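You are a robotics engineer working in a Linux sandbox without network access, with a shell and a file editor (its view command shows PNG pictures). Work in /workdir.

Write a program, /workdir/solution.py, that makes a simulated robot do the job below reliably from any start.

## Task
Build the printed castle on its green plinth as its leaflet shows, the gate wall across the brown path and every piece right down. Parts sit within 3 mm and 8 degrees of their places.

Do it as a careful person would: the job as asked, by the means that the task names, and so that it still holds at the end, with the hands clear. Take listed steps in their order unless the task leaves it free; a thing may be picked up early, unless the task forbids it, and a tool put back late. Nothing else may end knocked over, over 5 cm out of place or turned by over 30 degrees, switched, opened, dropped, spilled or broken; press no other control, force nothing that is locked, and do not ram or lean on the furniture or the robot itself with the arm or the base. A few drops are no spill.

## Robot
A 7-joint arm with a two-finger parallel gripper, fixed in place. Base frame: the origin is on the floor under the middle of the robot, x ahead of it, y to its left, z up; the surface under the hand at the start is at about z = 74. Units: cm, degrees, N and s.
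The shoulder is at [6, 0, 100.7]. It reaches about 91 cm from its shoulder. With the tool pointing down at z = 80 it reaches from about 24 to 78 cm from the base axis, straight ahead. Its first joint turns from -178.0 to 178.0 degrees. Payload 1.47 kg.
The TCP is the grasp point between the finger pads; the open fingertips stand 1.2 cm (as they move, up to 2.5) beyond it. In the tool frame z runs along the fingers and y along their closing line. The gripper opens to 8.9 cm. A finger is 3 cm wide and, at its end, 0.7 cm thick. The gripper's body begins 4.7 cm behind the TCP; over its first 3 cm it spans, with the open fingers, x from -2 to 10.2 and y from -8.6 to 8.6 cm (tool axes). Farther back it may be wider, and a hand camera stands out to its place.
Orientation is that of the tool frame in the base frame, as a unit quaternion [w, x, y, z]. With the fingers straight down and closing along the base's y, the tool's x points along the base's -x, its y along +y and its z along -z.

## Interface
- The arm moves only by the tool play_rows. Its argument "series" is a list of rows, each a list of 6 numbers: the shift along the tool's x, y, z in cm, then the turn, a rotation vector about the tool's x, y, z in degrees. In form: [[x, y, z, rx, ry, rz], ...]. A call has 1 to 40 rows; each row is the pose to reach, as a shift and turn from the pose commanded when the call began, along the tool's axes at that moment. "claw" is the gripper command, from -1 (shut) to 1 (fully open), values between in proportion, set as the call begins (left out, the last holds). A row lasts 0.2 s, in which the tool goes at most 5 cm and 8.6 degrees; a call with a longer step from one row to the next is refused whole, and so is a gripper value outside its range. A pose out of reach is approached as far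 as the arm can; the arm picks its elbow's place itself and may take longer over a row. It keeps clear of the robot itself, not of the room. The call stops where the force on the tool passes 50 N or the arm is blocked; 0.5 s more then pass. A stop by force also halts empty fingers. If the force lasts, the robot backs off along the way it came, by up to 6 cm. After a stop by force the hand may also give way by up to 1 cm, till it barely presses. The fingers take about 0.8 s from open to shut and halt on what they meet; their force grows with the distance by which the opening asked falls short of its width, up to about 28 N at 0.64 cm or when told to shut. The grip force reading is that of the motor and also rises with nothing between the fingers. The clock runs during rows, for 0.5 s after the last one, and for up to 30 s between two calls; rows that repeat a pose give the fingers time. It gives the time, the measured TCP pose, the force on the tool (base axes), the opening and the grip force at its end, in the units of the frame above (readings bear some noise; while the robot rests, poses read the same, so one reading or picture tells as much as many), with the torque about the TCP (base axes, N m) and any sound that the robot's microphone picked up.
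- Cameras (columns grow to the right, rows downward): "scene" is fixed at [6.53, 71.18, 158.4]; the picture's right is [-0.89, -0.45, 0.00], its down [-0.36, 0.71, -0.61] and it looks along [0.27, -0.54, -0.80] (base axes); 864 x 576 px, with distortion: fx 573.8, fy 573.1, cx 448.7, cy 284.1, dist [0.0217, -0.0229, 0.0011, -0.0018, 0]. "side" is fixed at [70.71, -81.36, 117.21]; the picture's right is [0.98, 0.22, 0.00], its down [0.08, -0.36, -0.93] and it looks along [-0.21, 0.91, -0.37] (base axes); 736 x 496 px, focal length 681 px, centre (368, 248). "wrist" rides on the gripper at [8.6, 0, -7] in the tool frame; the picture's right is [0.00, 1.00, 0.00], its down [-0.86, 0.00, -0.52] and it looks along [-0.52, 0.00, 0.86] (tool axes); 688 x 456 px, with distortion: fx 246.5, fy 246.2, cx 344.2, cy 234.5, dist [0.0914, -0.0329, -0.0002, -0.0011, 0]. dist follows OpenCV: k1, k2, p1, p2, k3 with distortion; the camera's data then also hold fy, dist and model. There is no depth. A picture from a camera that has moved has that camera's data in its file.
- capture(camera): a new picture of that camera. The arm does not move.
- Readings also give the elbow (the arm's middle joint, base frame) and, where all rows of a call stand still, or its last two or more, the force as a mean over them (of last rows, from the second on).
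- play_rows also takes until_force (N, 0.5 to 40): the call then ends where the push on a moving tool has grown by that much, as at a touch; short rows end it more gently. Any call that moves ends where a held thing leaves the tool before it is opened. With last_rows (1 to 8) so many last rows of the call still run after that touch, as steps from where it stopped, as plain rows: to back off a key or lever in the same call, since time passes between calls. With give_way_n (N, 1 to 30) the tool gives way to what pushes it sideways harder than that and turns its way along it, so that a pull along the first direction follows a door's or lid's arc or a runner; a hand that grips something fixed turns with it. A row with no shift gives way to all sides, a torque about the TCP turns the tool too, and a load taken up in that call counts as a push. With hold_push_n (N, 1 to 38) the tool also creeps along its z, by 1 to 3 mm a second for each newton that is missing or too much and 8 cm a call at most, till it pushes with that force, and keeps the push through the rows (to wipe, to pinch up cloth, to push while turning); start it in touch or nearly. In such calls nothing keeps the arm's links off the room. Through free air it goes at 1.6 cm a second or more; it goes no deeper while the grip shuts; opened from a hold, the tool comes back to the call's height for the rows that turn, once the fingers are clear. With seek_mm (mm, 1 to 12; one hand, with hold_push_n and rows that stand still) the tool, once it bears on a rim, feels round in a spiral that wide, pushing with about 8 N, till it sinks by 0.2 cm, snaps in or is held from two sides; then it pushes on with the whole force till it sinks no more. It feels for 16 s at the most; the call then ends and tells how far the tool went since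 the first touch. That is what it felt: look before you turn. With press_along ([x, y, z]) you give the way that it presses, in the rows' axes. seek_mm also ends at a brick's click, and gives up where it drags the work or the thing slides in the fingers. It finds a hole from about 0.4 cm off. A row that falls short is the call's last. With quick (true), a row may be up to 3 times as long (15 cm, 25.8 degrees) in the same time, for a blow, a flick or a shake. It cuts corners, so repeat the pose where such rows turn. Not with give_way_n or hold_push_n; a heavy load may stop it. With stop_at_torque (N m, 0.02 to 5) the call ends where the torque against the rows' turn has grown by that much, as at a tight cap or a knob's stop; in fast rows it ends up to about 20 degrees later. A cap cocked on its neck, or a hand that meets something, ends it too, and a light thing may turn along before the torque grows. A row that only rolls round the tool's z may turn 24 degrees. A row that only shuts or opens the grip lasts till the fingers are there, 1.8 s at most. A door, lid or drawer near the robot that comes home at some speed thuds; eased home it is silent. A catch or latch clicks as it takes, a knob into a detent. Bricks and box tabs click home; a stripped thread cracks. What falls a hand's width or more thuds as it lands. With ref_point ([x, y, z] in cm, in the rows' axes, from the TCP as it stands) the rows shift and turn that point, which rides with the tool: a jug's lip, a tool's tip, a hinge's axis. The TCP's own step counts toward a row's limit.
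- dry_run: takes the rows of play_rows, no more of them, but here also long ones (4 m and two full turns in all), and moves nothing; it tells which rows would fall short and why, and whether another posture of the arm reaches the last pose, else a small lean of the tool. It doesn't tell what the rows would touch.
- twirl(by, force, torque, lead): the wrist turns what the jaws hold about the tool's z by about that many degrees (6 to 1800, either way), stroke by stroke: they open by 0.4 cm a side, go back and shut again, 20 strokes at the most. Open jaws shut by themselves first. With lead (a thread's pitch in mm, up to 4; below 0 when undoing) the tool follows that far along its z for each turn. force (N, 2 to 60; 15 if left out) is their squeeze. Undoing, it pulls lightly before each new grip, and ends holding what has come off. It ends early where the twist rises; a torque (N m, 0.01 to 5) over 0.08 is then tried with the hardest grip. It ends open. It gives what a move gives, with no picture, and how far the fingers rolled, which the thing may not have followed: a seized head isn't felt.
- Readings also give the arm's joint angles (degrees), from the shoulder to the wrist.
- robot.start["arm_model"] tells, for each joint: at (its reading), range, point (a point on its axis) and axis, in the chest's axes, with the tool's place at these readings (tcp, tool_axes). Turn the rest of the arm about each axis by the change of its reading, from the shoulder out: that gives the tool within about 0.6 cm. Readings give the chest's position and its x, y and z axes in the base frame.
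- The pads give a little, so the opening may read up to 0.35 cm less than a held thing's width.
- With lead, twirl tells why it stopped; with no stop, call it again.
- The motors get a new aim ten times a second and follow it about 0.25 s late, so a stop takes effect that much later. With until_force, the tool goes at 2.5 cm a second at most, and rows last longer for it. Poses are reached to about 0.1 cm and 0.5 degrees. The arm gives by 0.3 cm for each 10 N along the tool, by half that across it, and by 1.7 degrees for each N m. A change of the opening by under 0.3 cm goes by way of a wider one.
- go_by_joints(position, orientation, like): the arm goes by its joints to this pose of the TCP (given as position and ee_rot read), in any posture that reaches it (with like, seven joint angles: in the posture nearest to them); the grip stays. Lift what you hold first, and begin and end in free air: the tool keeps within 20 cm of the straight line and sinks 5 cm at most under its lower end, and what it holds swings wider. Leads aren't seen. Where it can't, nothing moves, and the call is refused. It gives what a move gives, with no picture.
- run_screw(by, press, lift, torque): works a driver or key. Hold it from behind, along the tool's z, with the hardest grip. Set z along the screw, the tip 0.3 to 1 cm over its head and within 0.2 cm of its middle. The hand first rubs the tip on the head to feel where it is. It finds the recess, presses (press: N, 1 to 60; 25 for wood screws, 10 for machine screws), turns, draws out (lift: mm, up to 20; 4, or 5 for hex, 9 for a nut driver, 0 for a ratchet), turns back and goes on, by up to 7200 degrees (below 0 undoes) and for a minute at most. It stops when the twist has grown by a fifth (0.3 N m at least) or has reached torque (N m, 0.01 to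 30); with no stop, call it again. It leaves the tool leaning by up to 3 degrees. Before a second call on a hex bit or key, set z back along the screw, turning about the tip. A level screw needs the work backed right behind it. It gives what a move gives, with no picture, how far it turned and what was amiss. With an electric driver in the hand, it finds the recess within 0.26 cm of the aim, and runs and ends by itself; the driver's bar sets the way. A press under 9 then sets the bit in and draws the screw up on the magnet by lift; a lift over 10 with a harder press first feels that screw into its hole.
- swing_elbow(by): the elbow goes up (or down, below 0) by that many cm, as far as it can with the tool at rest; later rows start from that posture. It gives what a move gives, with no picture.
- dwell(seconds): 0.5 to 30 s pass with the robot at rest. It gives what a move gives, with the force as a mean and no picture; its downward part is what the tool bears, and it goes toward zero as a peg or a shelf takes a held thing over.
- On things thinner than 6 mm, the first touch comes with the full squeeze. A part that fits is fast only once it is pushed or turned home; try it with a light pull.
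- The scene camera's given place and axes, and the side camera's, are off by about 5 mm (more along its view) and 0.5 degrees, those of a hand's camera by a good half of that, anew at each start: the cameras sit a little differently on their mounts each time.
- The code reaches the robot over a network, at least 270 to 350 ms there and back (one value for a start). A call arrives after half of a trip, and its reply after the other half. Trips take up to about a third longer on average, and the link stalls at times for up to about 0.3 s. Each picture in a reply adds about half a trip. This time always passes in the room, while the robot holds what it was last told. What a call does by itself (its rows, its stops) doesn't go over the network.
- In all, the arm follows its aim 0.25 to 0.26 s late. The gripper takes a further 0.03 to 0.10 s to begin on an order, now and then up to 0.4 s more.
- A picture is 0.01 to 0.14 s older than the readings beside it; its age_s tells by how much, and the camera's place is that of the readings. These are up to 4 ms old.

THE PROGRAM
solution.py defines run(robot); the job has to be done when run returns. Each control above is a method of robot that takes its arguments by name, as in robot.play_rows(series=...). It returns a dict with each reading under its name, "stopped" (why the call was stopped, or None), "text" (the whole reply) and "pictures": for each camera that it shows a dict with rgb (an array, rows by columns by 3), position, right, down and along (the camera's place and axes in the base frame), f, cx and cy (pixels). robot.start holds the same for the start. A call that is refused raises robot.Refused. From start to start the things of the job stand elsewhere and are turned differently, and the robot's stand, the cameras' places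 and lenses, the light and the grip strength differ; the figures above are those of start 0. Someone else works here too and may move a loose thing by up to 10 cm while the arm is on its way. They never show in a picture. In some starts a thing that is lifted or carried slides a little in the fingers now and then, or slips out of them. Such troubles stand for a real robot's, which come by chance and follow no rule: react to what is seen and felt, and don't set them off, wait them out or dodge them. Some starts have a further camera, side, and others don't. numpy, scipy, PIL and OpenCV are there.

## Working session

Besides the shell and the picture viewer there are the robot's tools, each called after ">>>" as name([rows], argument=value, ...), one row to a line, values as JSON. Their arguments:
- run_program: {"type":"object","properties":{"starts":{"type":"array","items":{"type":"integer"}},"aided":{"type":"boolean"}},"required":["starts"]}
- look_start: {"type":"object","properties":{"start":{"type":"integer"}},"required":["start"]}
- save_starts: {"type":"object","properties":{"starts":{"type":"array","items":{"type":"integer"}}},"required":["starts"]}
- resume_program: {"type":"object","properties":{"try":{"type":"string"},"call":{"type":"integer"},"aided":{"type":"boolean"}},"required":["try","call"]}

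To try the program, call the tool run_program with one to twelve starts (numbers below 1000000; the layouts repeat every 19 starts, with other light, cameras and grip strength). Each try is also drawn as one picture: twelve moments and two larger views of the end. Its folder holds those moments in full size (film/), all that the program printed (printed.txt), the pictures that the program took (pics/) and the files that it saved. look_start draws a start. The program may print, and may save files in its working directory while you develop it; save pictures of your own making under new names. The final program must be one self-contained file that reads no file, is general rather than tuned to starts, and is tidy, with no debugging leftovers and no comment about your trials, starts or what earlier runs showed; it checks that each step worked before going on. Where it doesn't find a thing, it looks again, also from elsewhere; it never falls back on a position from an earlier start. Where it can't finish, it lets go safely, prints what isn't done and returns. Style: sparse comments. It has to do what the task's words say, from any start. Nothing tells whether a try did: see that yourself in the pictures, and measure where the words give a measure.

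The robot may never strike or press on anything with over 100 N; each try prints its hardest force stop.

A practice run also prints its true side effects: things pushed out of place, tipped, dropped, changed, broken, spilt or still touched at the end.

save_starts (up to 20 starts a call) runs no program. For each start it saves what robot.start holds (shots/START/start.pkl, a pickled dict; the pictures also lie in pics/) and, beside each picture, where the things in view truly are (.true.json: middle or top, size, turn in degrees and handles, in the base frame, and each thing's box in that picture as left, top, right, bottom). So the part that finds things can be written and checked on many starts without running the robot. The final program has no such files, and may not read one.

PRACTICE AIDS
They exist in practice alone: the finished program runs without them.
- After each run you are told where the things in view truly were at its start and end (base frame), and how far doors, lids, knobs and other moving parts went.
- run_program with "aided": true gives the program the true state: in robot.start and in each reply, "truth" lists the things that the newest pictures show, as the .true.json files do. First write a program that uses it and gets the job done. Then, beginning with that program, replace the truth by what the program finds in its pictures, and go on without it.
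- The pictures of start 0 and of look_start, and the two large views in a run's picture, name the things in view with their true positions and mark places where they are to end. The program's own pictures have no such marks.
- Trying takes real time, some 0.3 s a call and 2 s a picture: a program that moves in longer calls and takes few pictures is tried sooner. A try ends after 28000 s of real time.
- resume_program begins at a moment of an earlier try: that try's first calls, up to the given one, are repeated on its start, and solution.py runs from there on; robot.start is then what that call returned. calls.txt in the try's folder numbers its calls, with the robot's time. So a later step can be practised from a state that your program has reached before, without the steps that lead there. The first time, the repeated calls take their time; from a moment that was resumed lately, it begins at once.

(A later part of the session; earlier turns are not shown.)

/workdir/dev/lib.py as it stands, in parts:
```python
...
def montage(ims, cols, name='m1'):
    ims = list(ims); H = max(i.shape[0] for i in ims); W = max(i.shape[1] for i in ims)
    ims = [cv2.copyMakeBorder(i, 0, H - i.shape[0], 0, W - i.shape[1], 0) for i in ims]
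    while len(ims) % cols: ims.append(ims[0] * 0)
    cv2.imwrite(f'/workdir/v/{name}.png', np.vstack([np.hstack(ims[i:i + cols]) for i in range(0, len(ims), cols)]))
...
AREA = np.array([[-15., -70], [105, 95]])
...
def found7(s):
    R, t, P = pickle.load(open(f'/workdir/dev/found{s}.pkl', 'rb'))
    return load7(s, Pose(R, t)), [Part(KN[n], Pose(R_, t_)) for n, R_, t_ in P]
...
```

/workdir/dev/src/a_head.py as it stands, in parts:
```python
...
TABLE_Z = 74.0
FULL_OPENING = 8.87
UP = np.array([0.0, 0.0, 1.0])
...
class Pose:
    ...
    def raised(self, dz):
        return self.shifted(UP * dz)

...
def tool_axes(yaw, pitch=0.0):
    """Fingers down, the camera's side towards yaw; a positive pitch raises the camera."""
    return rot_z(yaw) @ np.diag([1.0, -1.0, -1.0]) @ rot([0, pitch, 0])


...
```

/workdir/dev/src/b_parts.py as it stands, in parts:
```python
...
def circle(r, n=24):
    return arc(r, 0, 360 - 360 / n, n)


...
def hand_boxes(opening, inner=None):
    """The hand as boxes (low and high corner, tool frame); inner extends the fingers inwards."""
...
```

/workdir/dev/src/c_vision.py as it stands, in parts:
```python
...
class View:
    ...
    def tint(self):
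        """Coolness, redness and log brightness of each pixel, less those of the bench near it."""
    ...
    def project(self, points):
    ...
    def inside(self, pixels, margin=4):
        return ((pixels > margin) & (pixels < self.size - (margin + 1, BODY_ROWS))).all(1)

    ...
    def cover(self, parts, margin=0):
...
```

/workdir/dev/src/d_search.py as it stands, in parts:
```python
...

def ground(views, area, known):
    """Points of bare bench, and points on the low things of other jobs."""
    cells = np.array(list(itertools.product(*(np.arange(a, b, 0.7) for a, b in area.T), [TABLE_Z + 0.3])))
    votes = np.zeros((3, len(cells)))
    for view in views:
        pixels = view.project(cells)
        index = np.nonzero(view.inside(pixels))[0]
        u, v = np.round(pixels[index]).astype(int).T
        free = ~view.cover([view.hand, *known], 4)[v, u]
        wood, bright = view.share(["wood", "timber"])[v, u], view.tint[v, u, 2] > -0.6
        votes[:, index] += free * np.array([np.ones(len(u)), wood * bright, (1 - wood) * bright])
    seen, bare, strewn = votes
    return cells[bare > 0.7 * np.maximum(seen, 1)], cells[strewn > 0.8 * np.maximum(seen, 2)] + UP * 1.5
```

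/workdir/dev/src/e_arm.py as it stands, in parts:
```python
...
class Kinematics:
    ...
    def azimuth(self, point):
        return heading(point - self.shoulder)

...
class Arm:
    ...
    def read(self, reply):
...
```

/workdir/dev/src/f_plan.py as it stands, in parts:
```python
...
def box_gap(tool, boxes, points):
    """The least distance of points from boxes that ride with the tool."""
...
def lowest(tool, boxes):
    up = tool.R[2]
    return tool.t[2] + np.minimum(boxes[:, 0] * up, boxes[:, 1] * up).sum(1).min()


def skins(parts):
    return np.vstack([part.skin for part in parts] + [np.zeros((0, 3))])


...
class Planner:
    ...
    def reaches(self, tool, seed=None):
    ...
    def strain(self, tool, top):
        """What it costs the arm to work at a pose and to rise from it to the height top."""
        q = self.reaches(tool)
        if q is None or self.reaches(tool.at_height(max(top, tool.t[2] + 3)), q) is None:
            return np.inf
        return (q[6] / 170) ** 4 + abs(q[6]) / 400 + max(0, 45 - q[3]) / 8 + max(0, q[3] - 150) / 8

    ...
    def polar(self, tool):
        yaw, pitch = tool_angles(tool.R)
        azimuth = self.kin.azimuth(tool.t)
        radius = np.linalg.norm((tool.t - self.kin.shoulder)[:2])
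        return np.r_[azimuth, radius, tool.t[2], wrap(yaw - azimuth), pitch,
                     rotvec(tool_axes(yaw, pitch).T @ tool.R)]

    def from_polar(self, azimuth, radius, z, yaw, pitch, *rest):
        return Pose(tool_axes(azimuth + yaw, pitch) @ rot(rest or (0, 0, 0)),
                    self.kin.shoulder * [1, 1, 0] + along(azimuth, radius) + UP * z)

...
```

```bash
cd /workdir; cat dev/src/e_arm.py dev/src/f_plan.py
```

```text
# ---------------------------------------------------------------- arm

class Trouble(Exception):
    """A step did not go as planned."""


class Kinematics:
    """The arm's joints in the posture with the elbow up."""

    def __init__(self, start):
        model = start["arm_model"]
        chest = Pose(np.array(start["chest axes"], float).T, start["chest position"])
        self.at = np.array(model["at"], float)
        self.range = np.array(model["range"], float)
        self.points = chest(model["point"])
        self.axes = np.array(model["axis"], float) @ chest.R.T
        self.axes /= np.linalg.norm(self.axes, axis=1)[:, None]
        self.tool = chest * Pose(np.array(model["tool_axes"], float).T, model["tcp"])
        self.shoulder = self.points[0]

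    def forward(self, q):
        R, t, points, axes = np.eye(3), np.zeros(3), [], []
        for point, axis, turn in zip(self.points, self.axes, q - self.at):
            points.append(R @ point + t)
            axes.append(R @ axis)
            step = rot(axis * turn)
            t = t + R @ (point - step @ point)
            R = R @ step
        return Pose(R, t) * self.tool, np.array(points), np.array(axes)

    def azimuth(self, point):
        return heading(point - self.shoulder)

    def solve(self, goal, seed=None):
        """Joint angles for a tool pose, with a margin to all limits, or None."""
        if seed is None:
            az = self.azimuth(goal.t - 24 * goal.R[:, 2])
            seed = [az, 10, 0, 100, 0, 70, wrap(az - tool_angles(goal.R)[0])]
        q = np.array(seed, float)
        free = [0, 1, 3, 4, 5, 6]
        for _ in range(25):
            pose, points, axes = self.forward(q)
            error = np.r_[goal.t - pose.t, 30 * cv2.Rodrigues(goal.R @ pose.R.T)[0].ravel()]
            if np.linalg.norm(error) < 0.1:
                inside = (q > self.range[:, 0] + 9).all() and (q < self.range[:, 1] - 9).all()
                return q if inside and 34 < q[3] < 165 and q[5] > 8 else None
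            J = np.vstack([np.cross(axes, pose.t - points).T, 30 * axes.T])[:, free]
            step = np.degrees(np.linalg.solve(J.T @ J + np.eye(6), J.T @ error))
            q[free] += step * min(1.0, 30 / np.abs(step).max())
        return None


class Arm:
    def __init__(self, robot):
        self.robot = robot
        self.kin = Kinematics(robot.start)
        self.read(robot.start)

    def read(self, reply):
        w, x, y, z = reply["ee_rot"]
        self.pose = Pose(Rotation.from_quat([x, y, z, w]).as_matrix(), reply["position"])
        self.joints = np.array(reply["joint angles"], float)
        self.opening = reply["opening"]
        self.force = np.array(reply["contact_force"], float)
        self.stopped = reply["stopped"]
        self.reply = reply

    def play(self, poses, opening=None, **options):
        """Runs through tool poses, one a row; returns why it stopped, or None."""
        if opening is not None:
            options["claw"] = float(np.clip(2 * opening / FULL_OPENING - 1, -1, 1))
        poses = list(poses)
        while poses:
            back = self.pose.inv()
            rows = []
            for pose in poses[:40]:
                step = back * pose
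                turn = rotvec(step.R)
                if np.linalg.norm(turn) > 160:
                    break
                rows.append([float(v) for v in (*step.t, *turn)])
            goal, poses = poses[len(rows) - 1], poses[len(rows):]
            self.read(self.robot.play_rows(series=rows, **options))
            trace("play", len(rows), goal.t, self.pose.t - goal.t, options, self.reply)
            options.pop("claw", None)
            if self.stopped:
                return self.stopped
            miss = goal.inv() * self.pose
            if np.linalg.norm(miss.t) > 1.5 or np.linalg.norm(rotvec(miss.R)) > 5:
                return "fell short"
        return None

    def line(self, start, goal, step=4.0):
        turn = rotvec(goal.R @ start.R.T)
        count = int(max(1, np.ceil(np.linalg.norm(goal.t - start.t) / step),
                        np.ceil(np.linalg.norm(turn) / 7.5)))
        return [Pose(rot(turn * s) @ start.R, start.t + (goal.t - start.t) * s)
                for s in np.arange(1, count + 1) / count]

    def move(self, *goals, step=4.0, settle=1, **options):
        poses = [self.pose]
        for goal in goals:
            poses += self.line(poses[-1], goal, step)
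        return self.play(poses[1:] + poses[-1:] * settle, **options)

    def grip(self, opening, rows=3):
        return self.play([self.pose] * rows, opening)

    def jump(self, goal):
        """Goes by the joints to a pose in free air, into the elbow-up posture."""
        q = self.kin.solve(goal)
        if q is None:
            return False
        x, y, z, w = Rotation.from_matrix(goal.R).as_quat()
        try:
            self.read(self.robot.go_by_joints(
                position=[float(v) for v in goal.t], orientation=[float(v) for v in (w, x, y, z)],
                like=[float(v) for v in q]))
        except self.robot.Refused as why:
            trace("refused", why)
            return False
        trace("jump", goal.t, q, self.reply)
        return np.abs(self.joints - q).max() < 45


# ---------------------------------------------------------------- planning

@dataclass(eq=False)
class Slot:
    """A place in the castle, in the plinth's frame; the path runs along -y."""
    kind: Kind
    pose: Pose
    gate: bool = False
    part: Part = None

    @property
    def name(self):
        return "gate wall" if self.gate else self.kind.name


def leaflet_steps():
    return ([Slot(TOWER, flat(x, y, 1.6)) for x, y in CORNERS]
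            + [Slot(WALL, flat(*at)) for at in ((0, 7.5, 1.6), (-7.5, 0, 1.6, 90), (7.5, 0, 1.6, 90))]
            + [Slot(WALL, flat(0, -7.5, 1.6), gate=True), Slot(KEEP, flat(0, 0, 1.6))]
            + [Slot(BATTLEMENT, flat(x, y, 8.6)) for x, y in CORNERS]
            + [Slot(TURRET, flat(x, y, 10.1)) for x, y in CORNERS]
            + [Slot(STOREY, flat(0, 0, 8.2)), Slot(ROOF, flat(0, 0, 11.9)), Slot(FLAG, flat(0, 0, 15.9))])


@dataclass
class Grasp:
    tool: Pose      # in the part's frame, as the hand comes down
    held: Pose      # the same once the fingers have shut and squared the part up
    opening: float
    cost: float


def grip_pose(kind, yaw, pitch, tips, shift=0.0):
    R = tool_axes(yaw, pitch)
    pad = np.array([shift, 0, tips - 1.2 * R[2, 2] + 1.5 * abs(R[2, 0])])
    return Pose(R, pad - (finger_reach(kind.width) - 1.2) * R[:, 2])


@functools.cache
def building_grasps(kind):
    """Grasps with which a part can go straight into the castle."""
    grasps = []
    for yaw, pitch, (gap, cost) in itertools.product(
            np.arange(0, 360, kind.grip_period or 15), (0, -10, 10, -20, 20), ((2.2, 0), (1.2, 0.4))):
        tool = grip_pose(kind, yaw, pitch, kind.tips)
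        grasps.append(Grasp(tool, tool, kind.width + gap, cost + abs(pitch) / 8))
    return sorted(grasps, key=lambda grasp: grasp.cost)


@functools.cache
def fetching_grasps(kind):
    """Grasps, also leaning and skewed ones, to bring an awkwardly placed part nearer."""
    grasps = []
    skews = (0, -15, 15, -30, 30) if kind.grip_period else (0,)
    rolls = (0, -15, 15, -30, 30) if kind is WALL else (0,)
    shifts = (0, -3, 3) if kind is WALL else (0,)
    for yaw, pitch, skew, roll, shift in itertools.product(
            np.arange(0, 360, kind.grip_period or 15), range(-40, 60, 10), skews, rolls, shifts):
        tips = kind.tips + abs(roll) / 30
        held = grip_pose(kind, yaw, pitch, tips, shift)
        pivot = Pose(None, [shift, -np.sign(roll) * kind.width / 2, 0])
        tool = pivot * Pose(rot_z(skew) @ rot([roll, 0, 0])) * pivot.inv() * held
        opening = min(kind.width + 1.8 + abs(skew) / 14 + abs(roll) / 6, FULL_OPENING)
        cost = abs(pitch) / 25 + abs(skew) / 12 + abs(roll) / 10 + abs(shift) / 3
        grasps.append(Grasp(tool, held, opening, cost))
    return sorted(grasps, key=lambda grasp: grasp.cost)


def box_gap(tool, boxes, points):
    """The least distance of points from boxes that ride with the tool."""
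    local = tool.local(points)
    local = local[((local > boxes[:, 0].min(0) - 3) & (local < boxes[:, 1].max(0) + 3)).all(1), None]
    if not len(local):
        return 3.0
    outside = np.maximum(boxes[:, 0] - local, local - boxes[:, 1]).clip(0)
    return min(3.0, float(np.sqrt((outside ** 2).sum(2).min())))


def lowest(tool, boxes):
    up = tool.R[2]
    return tool.t[2] + np.minimum(boxes[:, 0] * up, boxes[:, 1] * up).sum(1).min()


def skins(parts):
    return np.vstack([part.skin for part in parts] + [np.zeros((0, 3))])


def crowding(gap, least):
    return np.inf if gap < least else 3 * max(0.0, 1.2 - gap) + 0.1 * (3 - gap)


class Planner:
    """Chooses grasps and ways that the arm reaches and that touch nothing."""

    def __init__(self, kin):
        self.kin = kin
        self.tall = np.zeros((0, 3))
        self.clutter = np.zeros((0, 3))

    def reaches(self, tool, seed=None):
        if np.linalg.norm(tool.t - 24 * tool.R[:, 2] - self.kin.shoulder) > 78:
            return None
        q = self.kin.solve(tool, seed)
        if q is not None and len(self.tall):
            joints = self.kin.forward(q)[1]
            forearm = np.linspace(joints[3], joints[5], 8)
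            if np.linalg.norm(forearm[:, None] - self.tall, axis=2).min() < 8:
                return None
        return q

    def strain(self, tool, top):
        """What it costs the arm to work at a pose and to rise from it to the height top."""
        q = self.reaches(tool)
        if q is None or self.reaches(tool.at_height(max(top, tool.t[2] + 3)), q) is None:
            return np.inf
        return (q[6] / 170) ** 4 + abs(q[6]) / 400 + max(0, 45 - q[3]) / 8 + max(0, q[3] - 150) / 8

    def pick_cost(self, part, grasp, points):
        tool = part.pose * grasp.tool
        boxes = hand_boxes(grasp.opening, part.kind.width)
        if lowest(tool, boxes) < TABLE_Z + 0.12 or lowest(tool, boxes[4:5]) < TABLE_Z + 0.8:
            return np.inf
        cost = crowding(box_gap(tool, boxes, points), 0.3)
        if cost == np.inf or box_gap(tool, hand_boxes(grasp.opening), part.skin) < 0.3:
            return np.inf
        cost += 2 * max(0, 0.8 - box_gap(tool, boxes, self.clutter))
        return cost + self.strain(tool, TABLE_Z + 14)

    def best_seat(self, kind, seat, held, points, top, turns=None):
        """The cheapest of the equal poses of a part on its seat, as (cost, pose)."""
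        boxes = hand_boxes(kind.width + 1.2, kind.width)
        options = []
        for angle in np.arange(0, 360, turns or kind.period):
            pose = seat * Pose(rot_z(angle))
            cost = crowding(box_gap(pose * held, boxes, points), 0.1)
            options.append((cost + (self.strain(pose * held, top) if cost < np.inf else 0), pose))
        return min(options, key=lambda option: option[0])

    def best_grasp(self, part, grasps, obstacles, placing=None):
        """The cheapest grasp as (cost, grasp); placing gives the cost of setting the part down."""
        points = skins(p for p in obstacles if p is not part)
        points = points[np.linalg.norm(points - part.middle, axis=1) < 36]
        rated = []
        for grasp in grasps:
            if sum(cost < grasp.cost + 0.5 for cost, _ in rated) > 7:
                break
            cost = grasp.cost + self.pick_cost(part, grasp, points)
            if cost < np.inf:
                rated.append((cost, grasp))
        best = (np.inf, None)
        tried = 0
        for cost, grasp in sorted(rated, key=lambda item: item[0]):
            if cost > best[0] or (tried > 7 and best[1]):
                break
            cost += placing(grasp) if placing else 0
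            best, tried = min(best, (cost, grasp), key=lambda item: item[0]), tried + 1
        return best

    def polar(self, tool):
        yaw, pitch = tool_angles(tool.R)
        azimuth = self.kin.azimuth(tool.t)
        radius = np.linalg.norm((tool.t - self.kin.shoulder)[:2])
        return np.r_[azimuth, radius, tool.t[2], wrap(yaw - azimuth), pitch,
                     rotvec(tool_axes(yaw, pitch).T @ tool.R)]

    def from_polar(self, azimuth, radius, z, yaw, pitch, *rest):
        return Pose(tool_axes(azimuth + yaw, pitch) @ rot(rest or (0, 0, 0)),
                    self.kin.shoulder * [1, 1, 0] + along(azimuth, radius) + UP * z)

    def route(self, start, goal, boxes, floor):
        """Poses from start to goal, round the robot, with everything above the height floor."""
        a, b = self.polar(start), self.polar(goal)
        length = np.linalg.norm([np.radians(b[0] - a[0]) * max(a[1], b[1]), *(b - a)[1:3]])
        turn = np.linalg.norm([b[0] + b[3] - a[0] - a[3], *(b - a)[4:]])
        for pull, rise in ((0, 0), (0.3, 0), (0.6, 0), (1, 0), (1, 8), (1, 16)):
            count = int(max(length / 4, turn / 7.5, 9 * bool(pull))) + 1
            poses, q = [], None
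            for share in np.arange(1, count + 1) / count:
                point, bow = a + (b - a) * share, min(1, 3 * share, 3 - 3 * share)
                point[[1, 4]] += pull * bow * ((46, 0) - point[[1, 4]])
                pose = self.from_polar(*point)
                pose = pose.raised(max(0, floor - lowest(pose, boxes)) * (share < 1) + rise * bow)
                q = self.reaches(pose, q)
                if q is None or box_gap(pose, boxes, self.tall) < (1.5 if bow == 1 else 0.3):
                    break
                poses.append(pose)
            else:
                return poses
        return None
```

```bash
cd /workdir; cat dev/lib.py dev/trace.py dev/e4.py; cat /tmp/t8.py; cat /tmp/t5.py
```

```text
import glob, pickle, json, time, sys, os
for _f in sorted(glob.glob('/workdir/dev/src/[a-y]_*.py')): exec(compile(open(_f).read(), _f, 'exec'))
def trace(*a): pass
np.set_printoptions(suppress=True, linewidth=200, precision=2)
TK = {'castle plinth': PLINTH, 'round tower': TOWER, 'tower battlement': BATTLEMENT, 'pointed turret': TURRET, 'plain wall': WALL}
def truth(start):
    out = {}
    for f in glob.glob(f'/workdir/shots/{start % 19}/pics/*.true.json'):
        for t in json.load(open(f))['things']:
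            if t['name'] in TK: out[tuple(t['centre'])] = Part(TK[t['name']], flat(*t['centre'][:2], 74, t['yaw']))
    return list(out.values())
def overlay(v, parts, sc=2):
    im = cv2.resize(np.clip(v.rgb[..., ::-1], 0, 255).astype(np.uint8), None, fx=sc, fy=sc, interpolation=cv2.INTER_CUBIC)
    for p in parts:
        if p.kind.name == 'hand':
            m = cv2.resize(v.cover([p]).astype(np.uint8), None, fx=sc, fy=sc, interpolation=0)
            cv2.drawContours(im, cv2.findContours(m, cv2.RETR_LIST, 1)[0], -1, (0, 255, 255), 1)
            continue
        W, _ = edge_points(p, v, [v.hand] + [q for q in parts if q is not p and q.kind.name != 'hand'])
        for q in v.project(W): cv2.circle(im, tuple(np.round(((q + .5) * sc - .5) * 16).astype(int).tolist()), 10, (255, 0, 255), -1, cv2.LINE_AA, 4)
    return im
KN = {k.name: k for k in (PLINTH, TOWER, WALL, KEEP, BATTLEMENT, TURRET, STOREY, ROOF, FLAG, LEAFLET)}
def load6(s):
    R, t, P = pickle.load(open('/workdir/dev/cal.pkl', 'rb'))[s]
    L = pickle.load(open(f'/workdir/runs/006_start{s}/log.pkl', 'rb'))
    return [View(l['pic'], 8.87, Pose(R, t)) for l in L], [Part(KN[n], Pose(R, t)) for n, R, t in P]
PAL = dict(timber=(200, 0, 200), wood=(40, 60, 80), grey=(140, 140, 140), white=(255, 255, 255), cream=(255, 200, 255), blue=(255, 60, 0), red=(0, 0, 255), yellow=(0, 255, 255), green=(0, 170, 0), brown=(0, 120, 255))
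def classes(v): return sum(m[..., None] / 255 * np.array(PAL[k]) for k, m in v.colours.items()).astype(np.uint8)
def montage(ims, cols, name='m1'):
    ims = list(ims); H = max(i.shape[0] for i in ims); W = max(i.shape[1] for i in ims)
    ims = [cv2.copyMakeBorder(i, 0, H - i.shape[0], 0, W - i.shape[1], 0) for i in ims]
    while len(ims) % cols: ims.append(ims[0] * 0)
    cv2.imwrite(f'/workdir/v/{name}.png', np.vstack([np.hstack(ims[i:i + cols]) for i in range(0, len(ims), cols)]))
def pic(f):
    d = json.load(open(f[:-4] + '.json')); d['rgb'] = cv2.imread(f)[..., ::-1]; return d
def load7(s, mount=None):
    return [View(pic(f), 8.87, mount or Pose()) for f in sorted(glob.glob(f'/workdir/runs/007_start{s}/pics/*_wrist.png'))[1:]]
AREA = np.array([[-15., -70], [105, 95]])
COUNTS = {TOWER: 4, WALL: 4, KEEP: 1, BATTLEMENT: 4, TURRET: 4, STOREY: 1, ROOF: 1, FLAG: 1}
def found7(s):
    R, t, P = pickle.load(open(f'/workdir/dev/found{s}.pkl', 'rb'))
    return load7(s, Pose(R, t)), [Part(KN[n], Pose(R_, t_)) for n, R_, t_ in P]
def crop(v, im, point, r=50, sc=1):
    u, w = (v.project(np.reshape(point, (1, 3)))[0] * sc).astype(int); r = int(r * sc)
    return cv2.copyMakeBorder(im, r, r, r, r, 0)[w:w + 2 * r, u:u + 2 * r]
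import pickle as _pickle, time as _time
_T0 = _time.time()
def _fmt(a):
    if isinstance(a, dict) and "ee_rot" in a:
        extra = [l for l in a["text"].split("\n") if not l.startswith(("time", "position", "ee_rot", "contact_force", "torque", "opening", "gripper_force", "joint", "elbow", "chest"))]
        return "t=%.1f F=%s op=%.2f g=%.0f q=%s stop=%s %s" % (a["time"], a["contact_force"], a["opening"], a["gripper_force"], np.round(a["joint angles"]).astype(int).tolist(), a["stopped"], extra or "")
    if isinstance(a, Pose):
        return "<%.2f %.2f %.2f yaw %.1f tilt %.1f>" % (*a.t, a.yaw, a.tilt)
    if isinstance(a, np.ndarray):
        return str(np.round(a.astype(float), 2).tolist())
    if isinstance(a, (float, np.floating)):
        return "%.2f" % a
    if isinstance(a, (list, tuple)):
        return "[" + " ".join(_fmt(x) for x in a) + "]"
    return str(a)
_LOG = []
def trace(*args):
    if args[0] == "pickle":
        _pickle.dump(args[2], open(args[1] + ".pkl", "wb"))
        return
    with open("trace.txt", "a") as f:
        print("%4.0f" % (_time.time() - _T0), *[_fmt(a) for a in args], file=f)

def run(robot):
    arm = Arm(robot)
    k = arm.kin
    def ring(az, r, pitch):
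        return Pose(tool_axes(az, pitch), k.shoulder * [1, 1, 0] + along(az, r) + UP * 106)
    def goto(az, r, pitch):
        a0 = k.azimuth(arm.pose.t); r0 = np.linalg.norm((arm.pose.t - k.shoulder)[:2]); p0 = tool_angles(arm.pose.R)[1]
        n = int(abs(az - a0) / 10) + 1
        why = arm.move(*[ring(a0 + (az - a0) * s, r0 + (r - r0) * s, p0 + (pitch - p0) * s) for s in np.arange(1, n + 1) / n])
        if why: print(why, az, r)
        if abs(arm.joints[2]) > 15:
            arm.read(robot.swing_elbow(by=15)); trace('swing', arm.reply)
    arm.move(arm.pose.at_height(108))
    az0 = k.azimuth(arm.pose.t)
    if not arm.jump(Pose(tool_axes(az0), k.shoulder * [1, 1, 0] + along(az0, 42) + UP * 108)): print('nojump')
    for az in np.arange(-50, 101, 25.):
        goto(az, 39, 10); robot.capture(camera='wrist')
    for az in np.arange(95, -50, -17.5):
        goto(az, 60, 31); robot.capture(camera='wrist')
    pl = [t for t in robot.start['truth'] if 'plinth' in t['name']][0]
    c = np.array(pl['centre']); az = k.azimuth(c)
    goto(az, 45, 0)
    for rel, pitch, dist in ((-120, 0, 25), (0, 8, 24), (120, 0, 25)):
        R = tool_axes(az + rel, pitch)
        p = c - (R @ [-0.517, 0, 0.856]) * dist - R @ [8.6, 0, -7]
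        y0 = tool_angles(arm.pose.R)[0]; r0 = wrap(y0 - az)
        mid = Pose(tool_axes(az + (r0 + rel) / 2, pitch), (arm.pose.t + p) / 2)
        why = arm.move(mid, Pose(R, p)); robot.capture(camera='wrist')
        if why: print(why)
exec(open('/workdir/dev/lib.py').read())
for s in map(int,sys.argv[1:]):
    V,P=found7(s); T=truth(s); pl,lf,loose=P[0],P[1],P[2:]
    pl.pose=pl.pose*Pose(rot_z(path_side(pl,V,P)))
    walls=sorted([w for w in loose if w.kind is WALL],key=lambda w:door_warmth(w,V,P)); 
    pn=Planner(Kinematics(pickle.load(open(f'/workdir/shots/{s}/start.pkl','rb')))); pn.tall=lf.skin
    t=time.time(); bare,pn.clutter=ground(V,AREA,P)
    terr=[]
    for p in loose:
        if p.kind is TURRET:
            face_windows(p,nearest_views(p,V,8)); terr.append(round(wrap(p.pose.yaw-min(T,key=lambda q:np.linalg.norm(q.pose.t-p.pose.t)).pose.yaw,90)))
    built=[]; o=[]
    for slot in leaflet_steps():
        seat=pl.pose*slot.pose; k=slot.kind
        c=[p for p in loose if p.kind is k and (k is not WALL or (p is walls[-1])==slot.gate)]
        res=[]
        for p in c:
            obs=[pl,lf]+built+[q for q in loose if q is not p]; pts=skins(obs); pts=pts[np.linalg.norm(pts-seat.t,axis=1)<30]
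            res.append((*pn.best_grasp(p,building_grasps(k),obs,lambda g:pn.best_seat(k,seat,g.held,pts,seat.t[2]+16)[0]),p))
        cost,g,p=min(res,key=lambda r:r[0]); tag=''
        if g is None:
            res=[(*pn.best_grasp(p,fetching_grasps(k),[pl,lf]+built+loose),p) for p in c]; cost,g,p=min(res,key=lambda r:r[0]); tag='F'
        if g is None: o.append(k.name[:4]+' NONE r%.0f'%pn.polar(p.pose)[1])
        elif tag or tool_angles(g.held.R)[1]**2>1 or cost>4.5:
            d=g.tool*g.held.inv(); o.append('%s%s c%.1f p%.0f r%.0f%s'%(tag,k.name[:4],cost,tool_angles(g.held.R)[1],pn.polar(p.pose)[1],' d%s'%rotvec(d.R).round() if np.abs(rotvec(d.R)).max()>1 else ''))
        loose.remove(p); built.append(Part(k,seat))
    print(s,'%.0fs'%(time.time()-t),terr,len(pn.clutter),' | '.join(o))
exec(open('/workdir/dev/lib.py').read())
out={}
for s in map(int,sys.argv[1:]):
    TR=[]
    def trace(*a): TR.append(a)
    V=load7(s); T=truth(s); t=time.time()
    pl=[find_plinth(V,AREA)]; t1=time.time()-t
    m,q=calibrate(pl[0],V,[]); t=time.time()
    lf=[l for l in [find_leaflet(V,AREA,pl)] if l]; t2=time.time()-t; t=time.time()
    P=find(COUNTS,V,AREA,pl+lf); t3=time.time()-t
    miss=[(p.kind.name,p.pose.t[:2]) for p in T if not any(q.kind is p.kind and np.linalg.norm(q.pose.t-p.pose.t)<.4 for q in P+pl)]
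    print(s,'t %.1f %.1f %.1f'%(t1,t2,t3),len(P),'miss',miss,[k.name for k in COUNTS if sum(p.kind is k for p in P)<COUNTS[k]],'leaf',[((pl[0].pose.inv()*l.pose).t,round((pl[0].pose.inv()*l.pose).yaw)) for l in lf])
    acc=set(id(p.pose) for p in P+pl+lf)
    o=[]
    for k in list(KN)[1:]:
        r=[a for a in TR if a[1]==k]; f=lambda a:'%.0f/%.0f/%.0f'%(100*a[3],100*a[4],100*a[6])
        good=[a for a in r if id(a[2]) in acc]; bad=[a for a in r if not any(np.linalg.norm(a[2].t-g[2].t)<1 for g in good)]
        o.append(k[:4]+' '+(f(min(good,key=lambda a:a[4])) if good else '-')+' > '+(f(max(bad,key=lambda a:a[4])) if bad else '-'))
    print('    ',' | '.join(o))
    pickle.dump((m.R,m.t,[(p.kind.name,p.pose.R,p.pose.t) for p in pl+lf+P]),open(f'/workdir/dev/found{s}.pkl','wb'))
```

```bash
cd /workdir; cat runs/007_start0/trace.txt | head -8; cat runs/007_start0/calls.txt | head -12; ls runs/007_start0/pics | tail -5; python3 -c "
import pickle
s=pickle.load(open('shots/0/start.pkl','rb')); print(s.keys()); print(s['text'][:900]); print(s['pictures'].keys())"
```

```text
   1 play 3 [52.65, -8.78, 108.0] [0.02, -0.02, 0.06] {} t=1.3 F=[0.1, -0.2, -0.2] op=8.87 g=0 q=[-116, -44, 73, 96, 42, 97, 137] stop=None 
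   4 jump [47.26, -7.78, 108.0] [-10.69, -11.57, 0.0, 110.76, -0.0, 80.8, -0.02] t=5.0 F=[0.2, -0.2, -0.1] op=8.87 g=0 q=[-12, -11, 1, 110, 0, 81, 0] stop=None 
   7 play 9 [31.06, -29.88, 106.0] [-0.17, 0.06, -0.14] {} t=7.7 F=[0.1, 0.0, -0.3] op=8.87 g=0 q=[-31, -27, -16, 129, -8, 67, 7] stop=None 
   8 swing t=8.9 F=[0.3, -0.4, 0.1] op=8.87 g=0 q=[-31, -27, -16, 129, -8, 67, 7] stop=None ['out of reach, approached as far as the arm can: row 1']
  13 play 7 [41.34, -16.48, 106.0] [0.07, -0.12, 0.05] {} t=11.6 F=[-0.8, 0.3, 0.2] op=8.87 g=0 q=[-18, -25, -6, 128, -3, 67, 2] stop=None 
  17 play 7 [44.99, 0.0, 106.0] [-0.11, 0.09, -0.02] {} t=14.4 F=[0.8, -0.7, 0.7] op=8.87 g=0 q=[-6, -26, 5, 130, 2, 66, -2] stop=None 
  21 play 7 [41.34, 16.48, 106.0] [-0.02, 0.05, 0.11] {} t=17.1 F=[-0.2, 0.0, -0.5] op=8.87 g=0 q=[7, -26, 14, 128, 8, 68, -7] stop=None 
  26 play 7 [31.06, 29.88, 106.0] [-0.11, -0.19, -0.1] {} t=19.8 F=[-0.2, 1.2, 0.4] op=8.87 g=0 q=[20, -29, 24, 129, 13, 68, -12] stop=None 
1 1.3 s play_rows
2 5.0 s go_by_joints
3 7.7 s play_rows
4 8.9 s swing_elbow
5 9.2 s capture
6 11.6 s play_rows
7 12.0 s capture
8 14.4 s play_rows
9 14.7 s capture
10 17.1 s play_rows
11 17.4 s capture
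12 19.8 s play_rows
057_wrist.png
060_wrist.json
060_wrist.png
063_wrist.json
063_wrist.png
dict_keys(['stopped', 'text', 'time', 'position', 'ee_rot', 'contact_force', 'torque', 'opening', 'gripper_force', 'joint angles', 'elbow', 'chest position', 'chest axes', 'pictures', 'arm_model'])
time: 0.0
position: [52.65, -8.78, 102.1]
ee_rot: [0.0, 0.0, 1.0, 0.0]
contact_force: [-0.8, -0.5, 0.5]
torque: [0.01, 0.03, -0.01]
opening: 8.87
gripper_force: 0.0
joint angles: [-114.5, -48.5, 75.3, 105.2, 46.4, 90.5, 134.5]
elbow: [19.26, 17.07, 120.99]
chest position: [-0.01, -0.0, 100.72]
chest axes: [[1.0, 0.0, 0.0], [0.0, 1.0, 0.0], [0.0, 0.0, 1.0]]
dict_keys(['scene', 'wrist', 'side'])
```

View /workdir/start0/pics/000_scene.png

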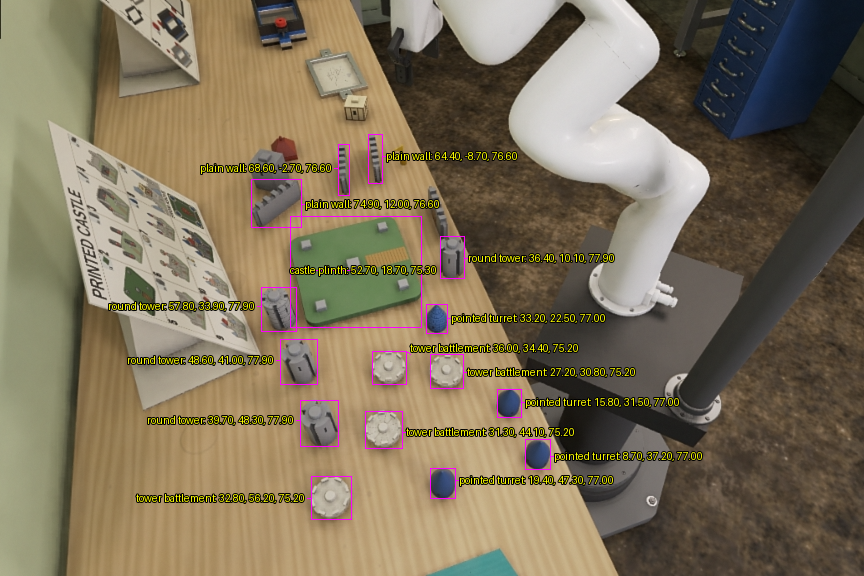

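View /workdir/start0/pics/000_wrist.png

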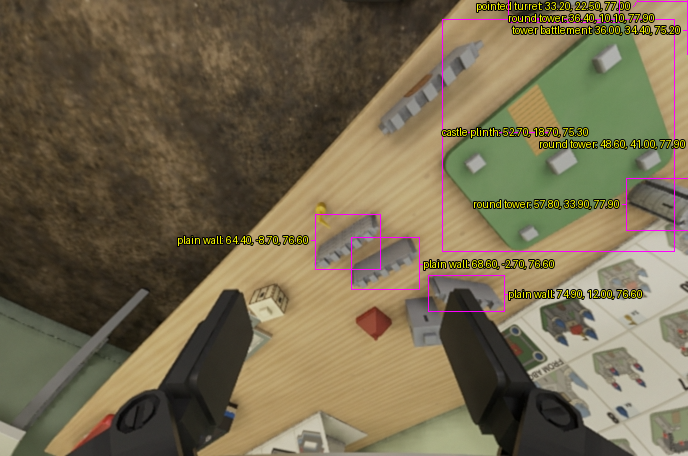

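```bash
cd /workdir; python3 - <<'EOF'
import re
p='dev/src/f_plan.py'; s=open(p).read()
s=s.replace('''        self.clutter = np.zeros((0, 3))

''','''        self.clutter = np.zeros((0, 3))
        self.summit = np.zeros(3)

''',1)
i=s.index('    def route(')
s=s[:i]+'''    def lifted(self, tool, boxes):
        """The pose raised, if need be, over the loose parts and the castle."""
        distance = np.linalg.norm((tool.t - self.summit)[:2])
        floor = np.interp(distance, (21, 31), (max(self.summit[2] + 2.5, TRAVEL_Z), TRAVEL_Z))
        return tool.raised(max(0, floor - lowest(tool, boxes)))

    def route(self, start, goal, boxes):
        """Poses from start to goal, round the robot and over everything; None if there is no way."""
        a, b = self.polar(start), self.polar(goal)
        length = np.linalg.norm([np.radians(b[0] - a[0]) * max(a[1], b[1]), *(b - a)[1:3]])
        turn = np.linalg.norm([b[0] + b[3] - a[0] - a[3], *(b - a)[4:]])
        for pull, rise in ((0, 0), (0.3, 0), (0.6, 0), (1, 0), (1, 8), (1, 16)):
            count = int(max(length / 3.8, turn / 7.2, 9 * bool(pull))) + 1
            poses, q = [], None
            for share in np.arange(1, count) / count:
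                point, bow = a + (b - a) * share, min(1, 3 * share, 3 - 3 * share)
                point[[1, 4]] += pull * bow * ((46, 0) - point[[1, 4]])
                pose = self.lifted(self.from_polar(*point), boxes).raised(rise * bow)
                q = self.reaches(pose, q)
                if q is None or box_gap(pose, boxes, self.tall) < 0.3 + 1.7 * bow:
                    break
                poses.append(pose)
            else:
                return poses + [goal]
        return None

    def lookout(self, point, turn, distance=25):
        """A pose from which the hand camera looks at a point, or None."""
        boxes = hand_boxes(FULL_OPENING)
        for pitch, further in itertools.product((0, 15, -15, 30, -30, 45), (0, 6)):
            R = tool_axes(self.kin.azimuth(point) + turn, pitch)
            tool = self.lifted(Pose(R, point - R @ HAND_CAMERA(UP * (distance + further))), boxes)
            if self.strain(tool, 0) < 2 and box_gap(tool, boxes, self.tall) > 2.5:
                return tool
        return None
'''
s=s.replace('''@dataclass(eq=False)
class Slot:''','''TRAVEL_Z = TABLE_Z + 10.5  # clear of any loose part


@dataclass(eq=False)
class Slot:''',1)
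open(p,'w').write(s)

p='dev/src/d_search.py'; s=open(p).read()
i=s.index('def ground(')
s=s[:i]+'''def ground(views, area, known):
    """Spots well within the bench, and points on the low things of other jobs."""
    xs, ys = (np.arange(a, b, 0.7) for a, b in area.T)
    cells = np.array(list(itertools.product(xs, ys, [TABLE_Z + 0.3])))
    votes = np.zeros((3, len(cells)))
    for view in views:
        pixels = view.project(cells)
        index = np.nonzero(view.inside(pixels))[0]
        u, v = np.round(pixels[index]).astype(int).T
        free = ~view.cover([view.hand, *known], 4)[v, u]
        wood, bright = view.share(["wood", "timber"])[v, u], view.tint[v, u, 2] > -0.6
        votes[:, index] += free * np.array([np.ones(len(u)), wood * bright, (1 - wood) * bright])
    seen, bare, strewn = votes
    bench = bare > 0.6 * np.maximum(seen, 1)
    for part in known:
        if part.kind is not LEAFLET:
            bench |= np.linalg.norm((cells - part.middle)[:, :2], axis=1) < min(part.kind.shape.radius, 4) + 1
    bench = ndimage.binary_closing(bench.reshape(len(xs), -1), iterations=2)
    room = ndimage.distance_transform_edt(bench) * 0.7
    spots = cells.reshape(len(xs), -1, 3)[::3, ::3][room[::3, ::3] > 6.5]
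    return spots - UP * 0.3, cells[strewn > 0.8 * np.maximum(seen, 2)] + UP * 1.5
'''
open(p,'w').write(s)
EOF
cat > /tmp/t9.py <<'EOF'
exec(open('/workdir/dev/lib.py').read())
ims=[]
for s in range(10):
    V,P=found7(s)
    spots,cl=ground(V,AREA,P)
    im=np.zeros((360,500,3),np.uint8)
    def px(p): return (int((95-p[1])*3),int((105-p[0])*3))
    for p in spots: cv2.circle(im,px(p),1,(0,255,0),-1)
    for p in cl: cv2.circle(im,px(p),0,(0,0,255),-1)
    for p in skins(P): cv2.circle(im,px(p),0,(255,255,255),-1)
    cv2.circle(im,px([6,0]),5,(255,0,0),-1)
    ims.append(im)
montage(ims,4)
EOF
OMP_NUM_THREADS=1 python3 /tmp/t9.py
```

```text
(no output)
```

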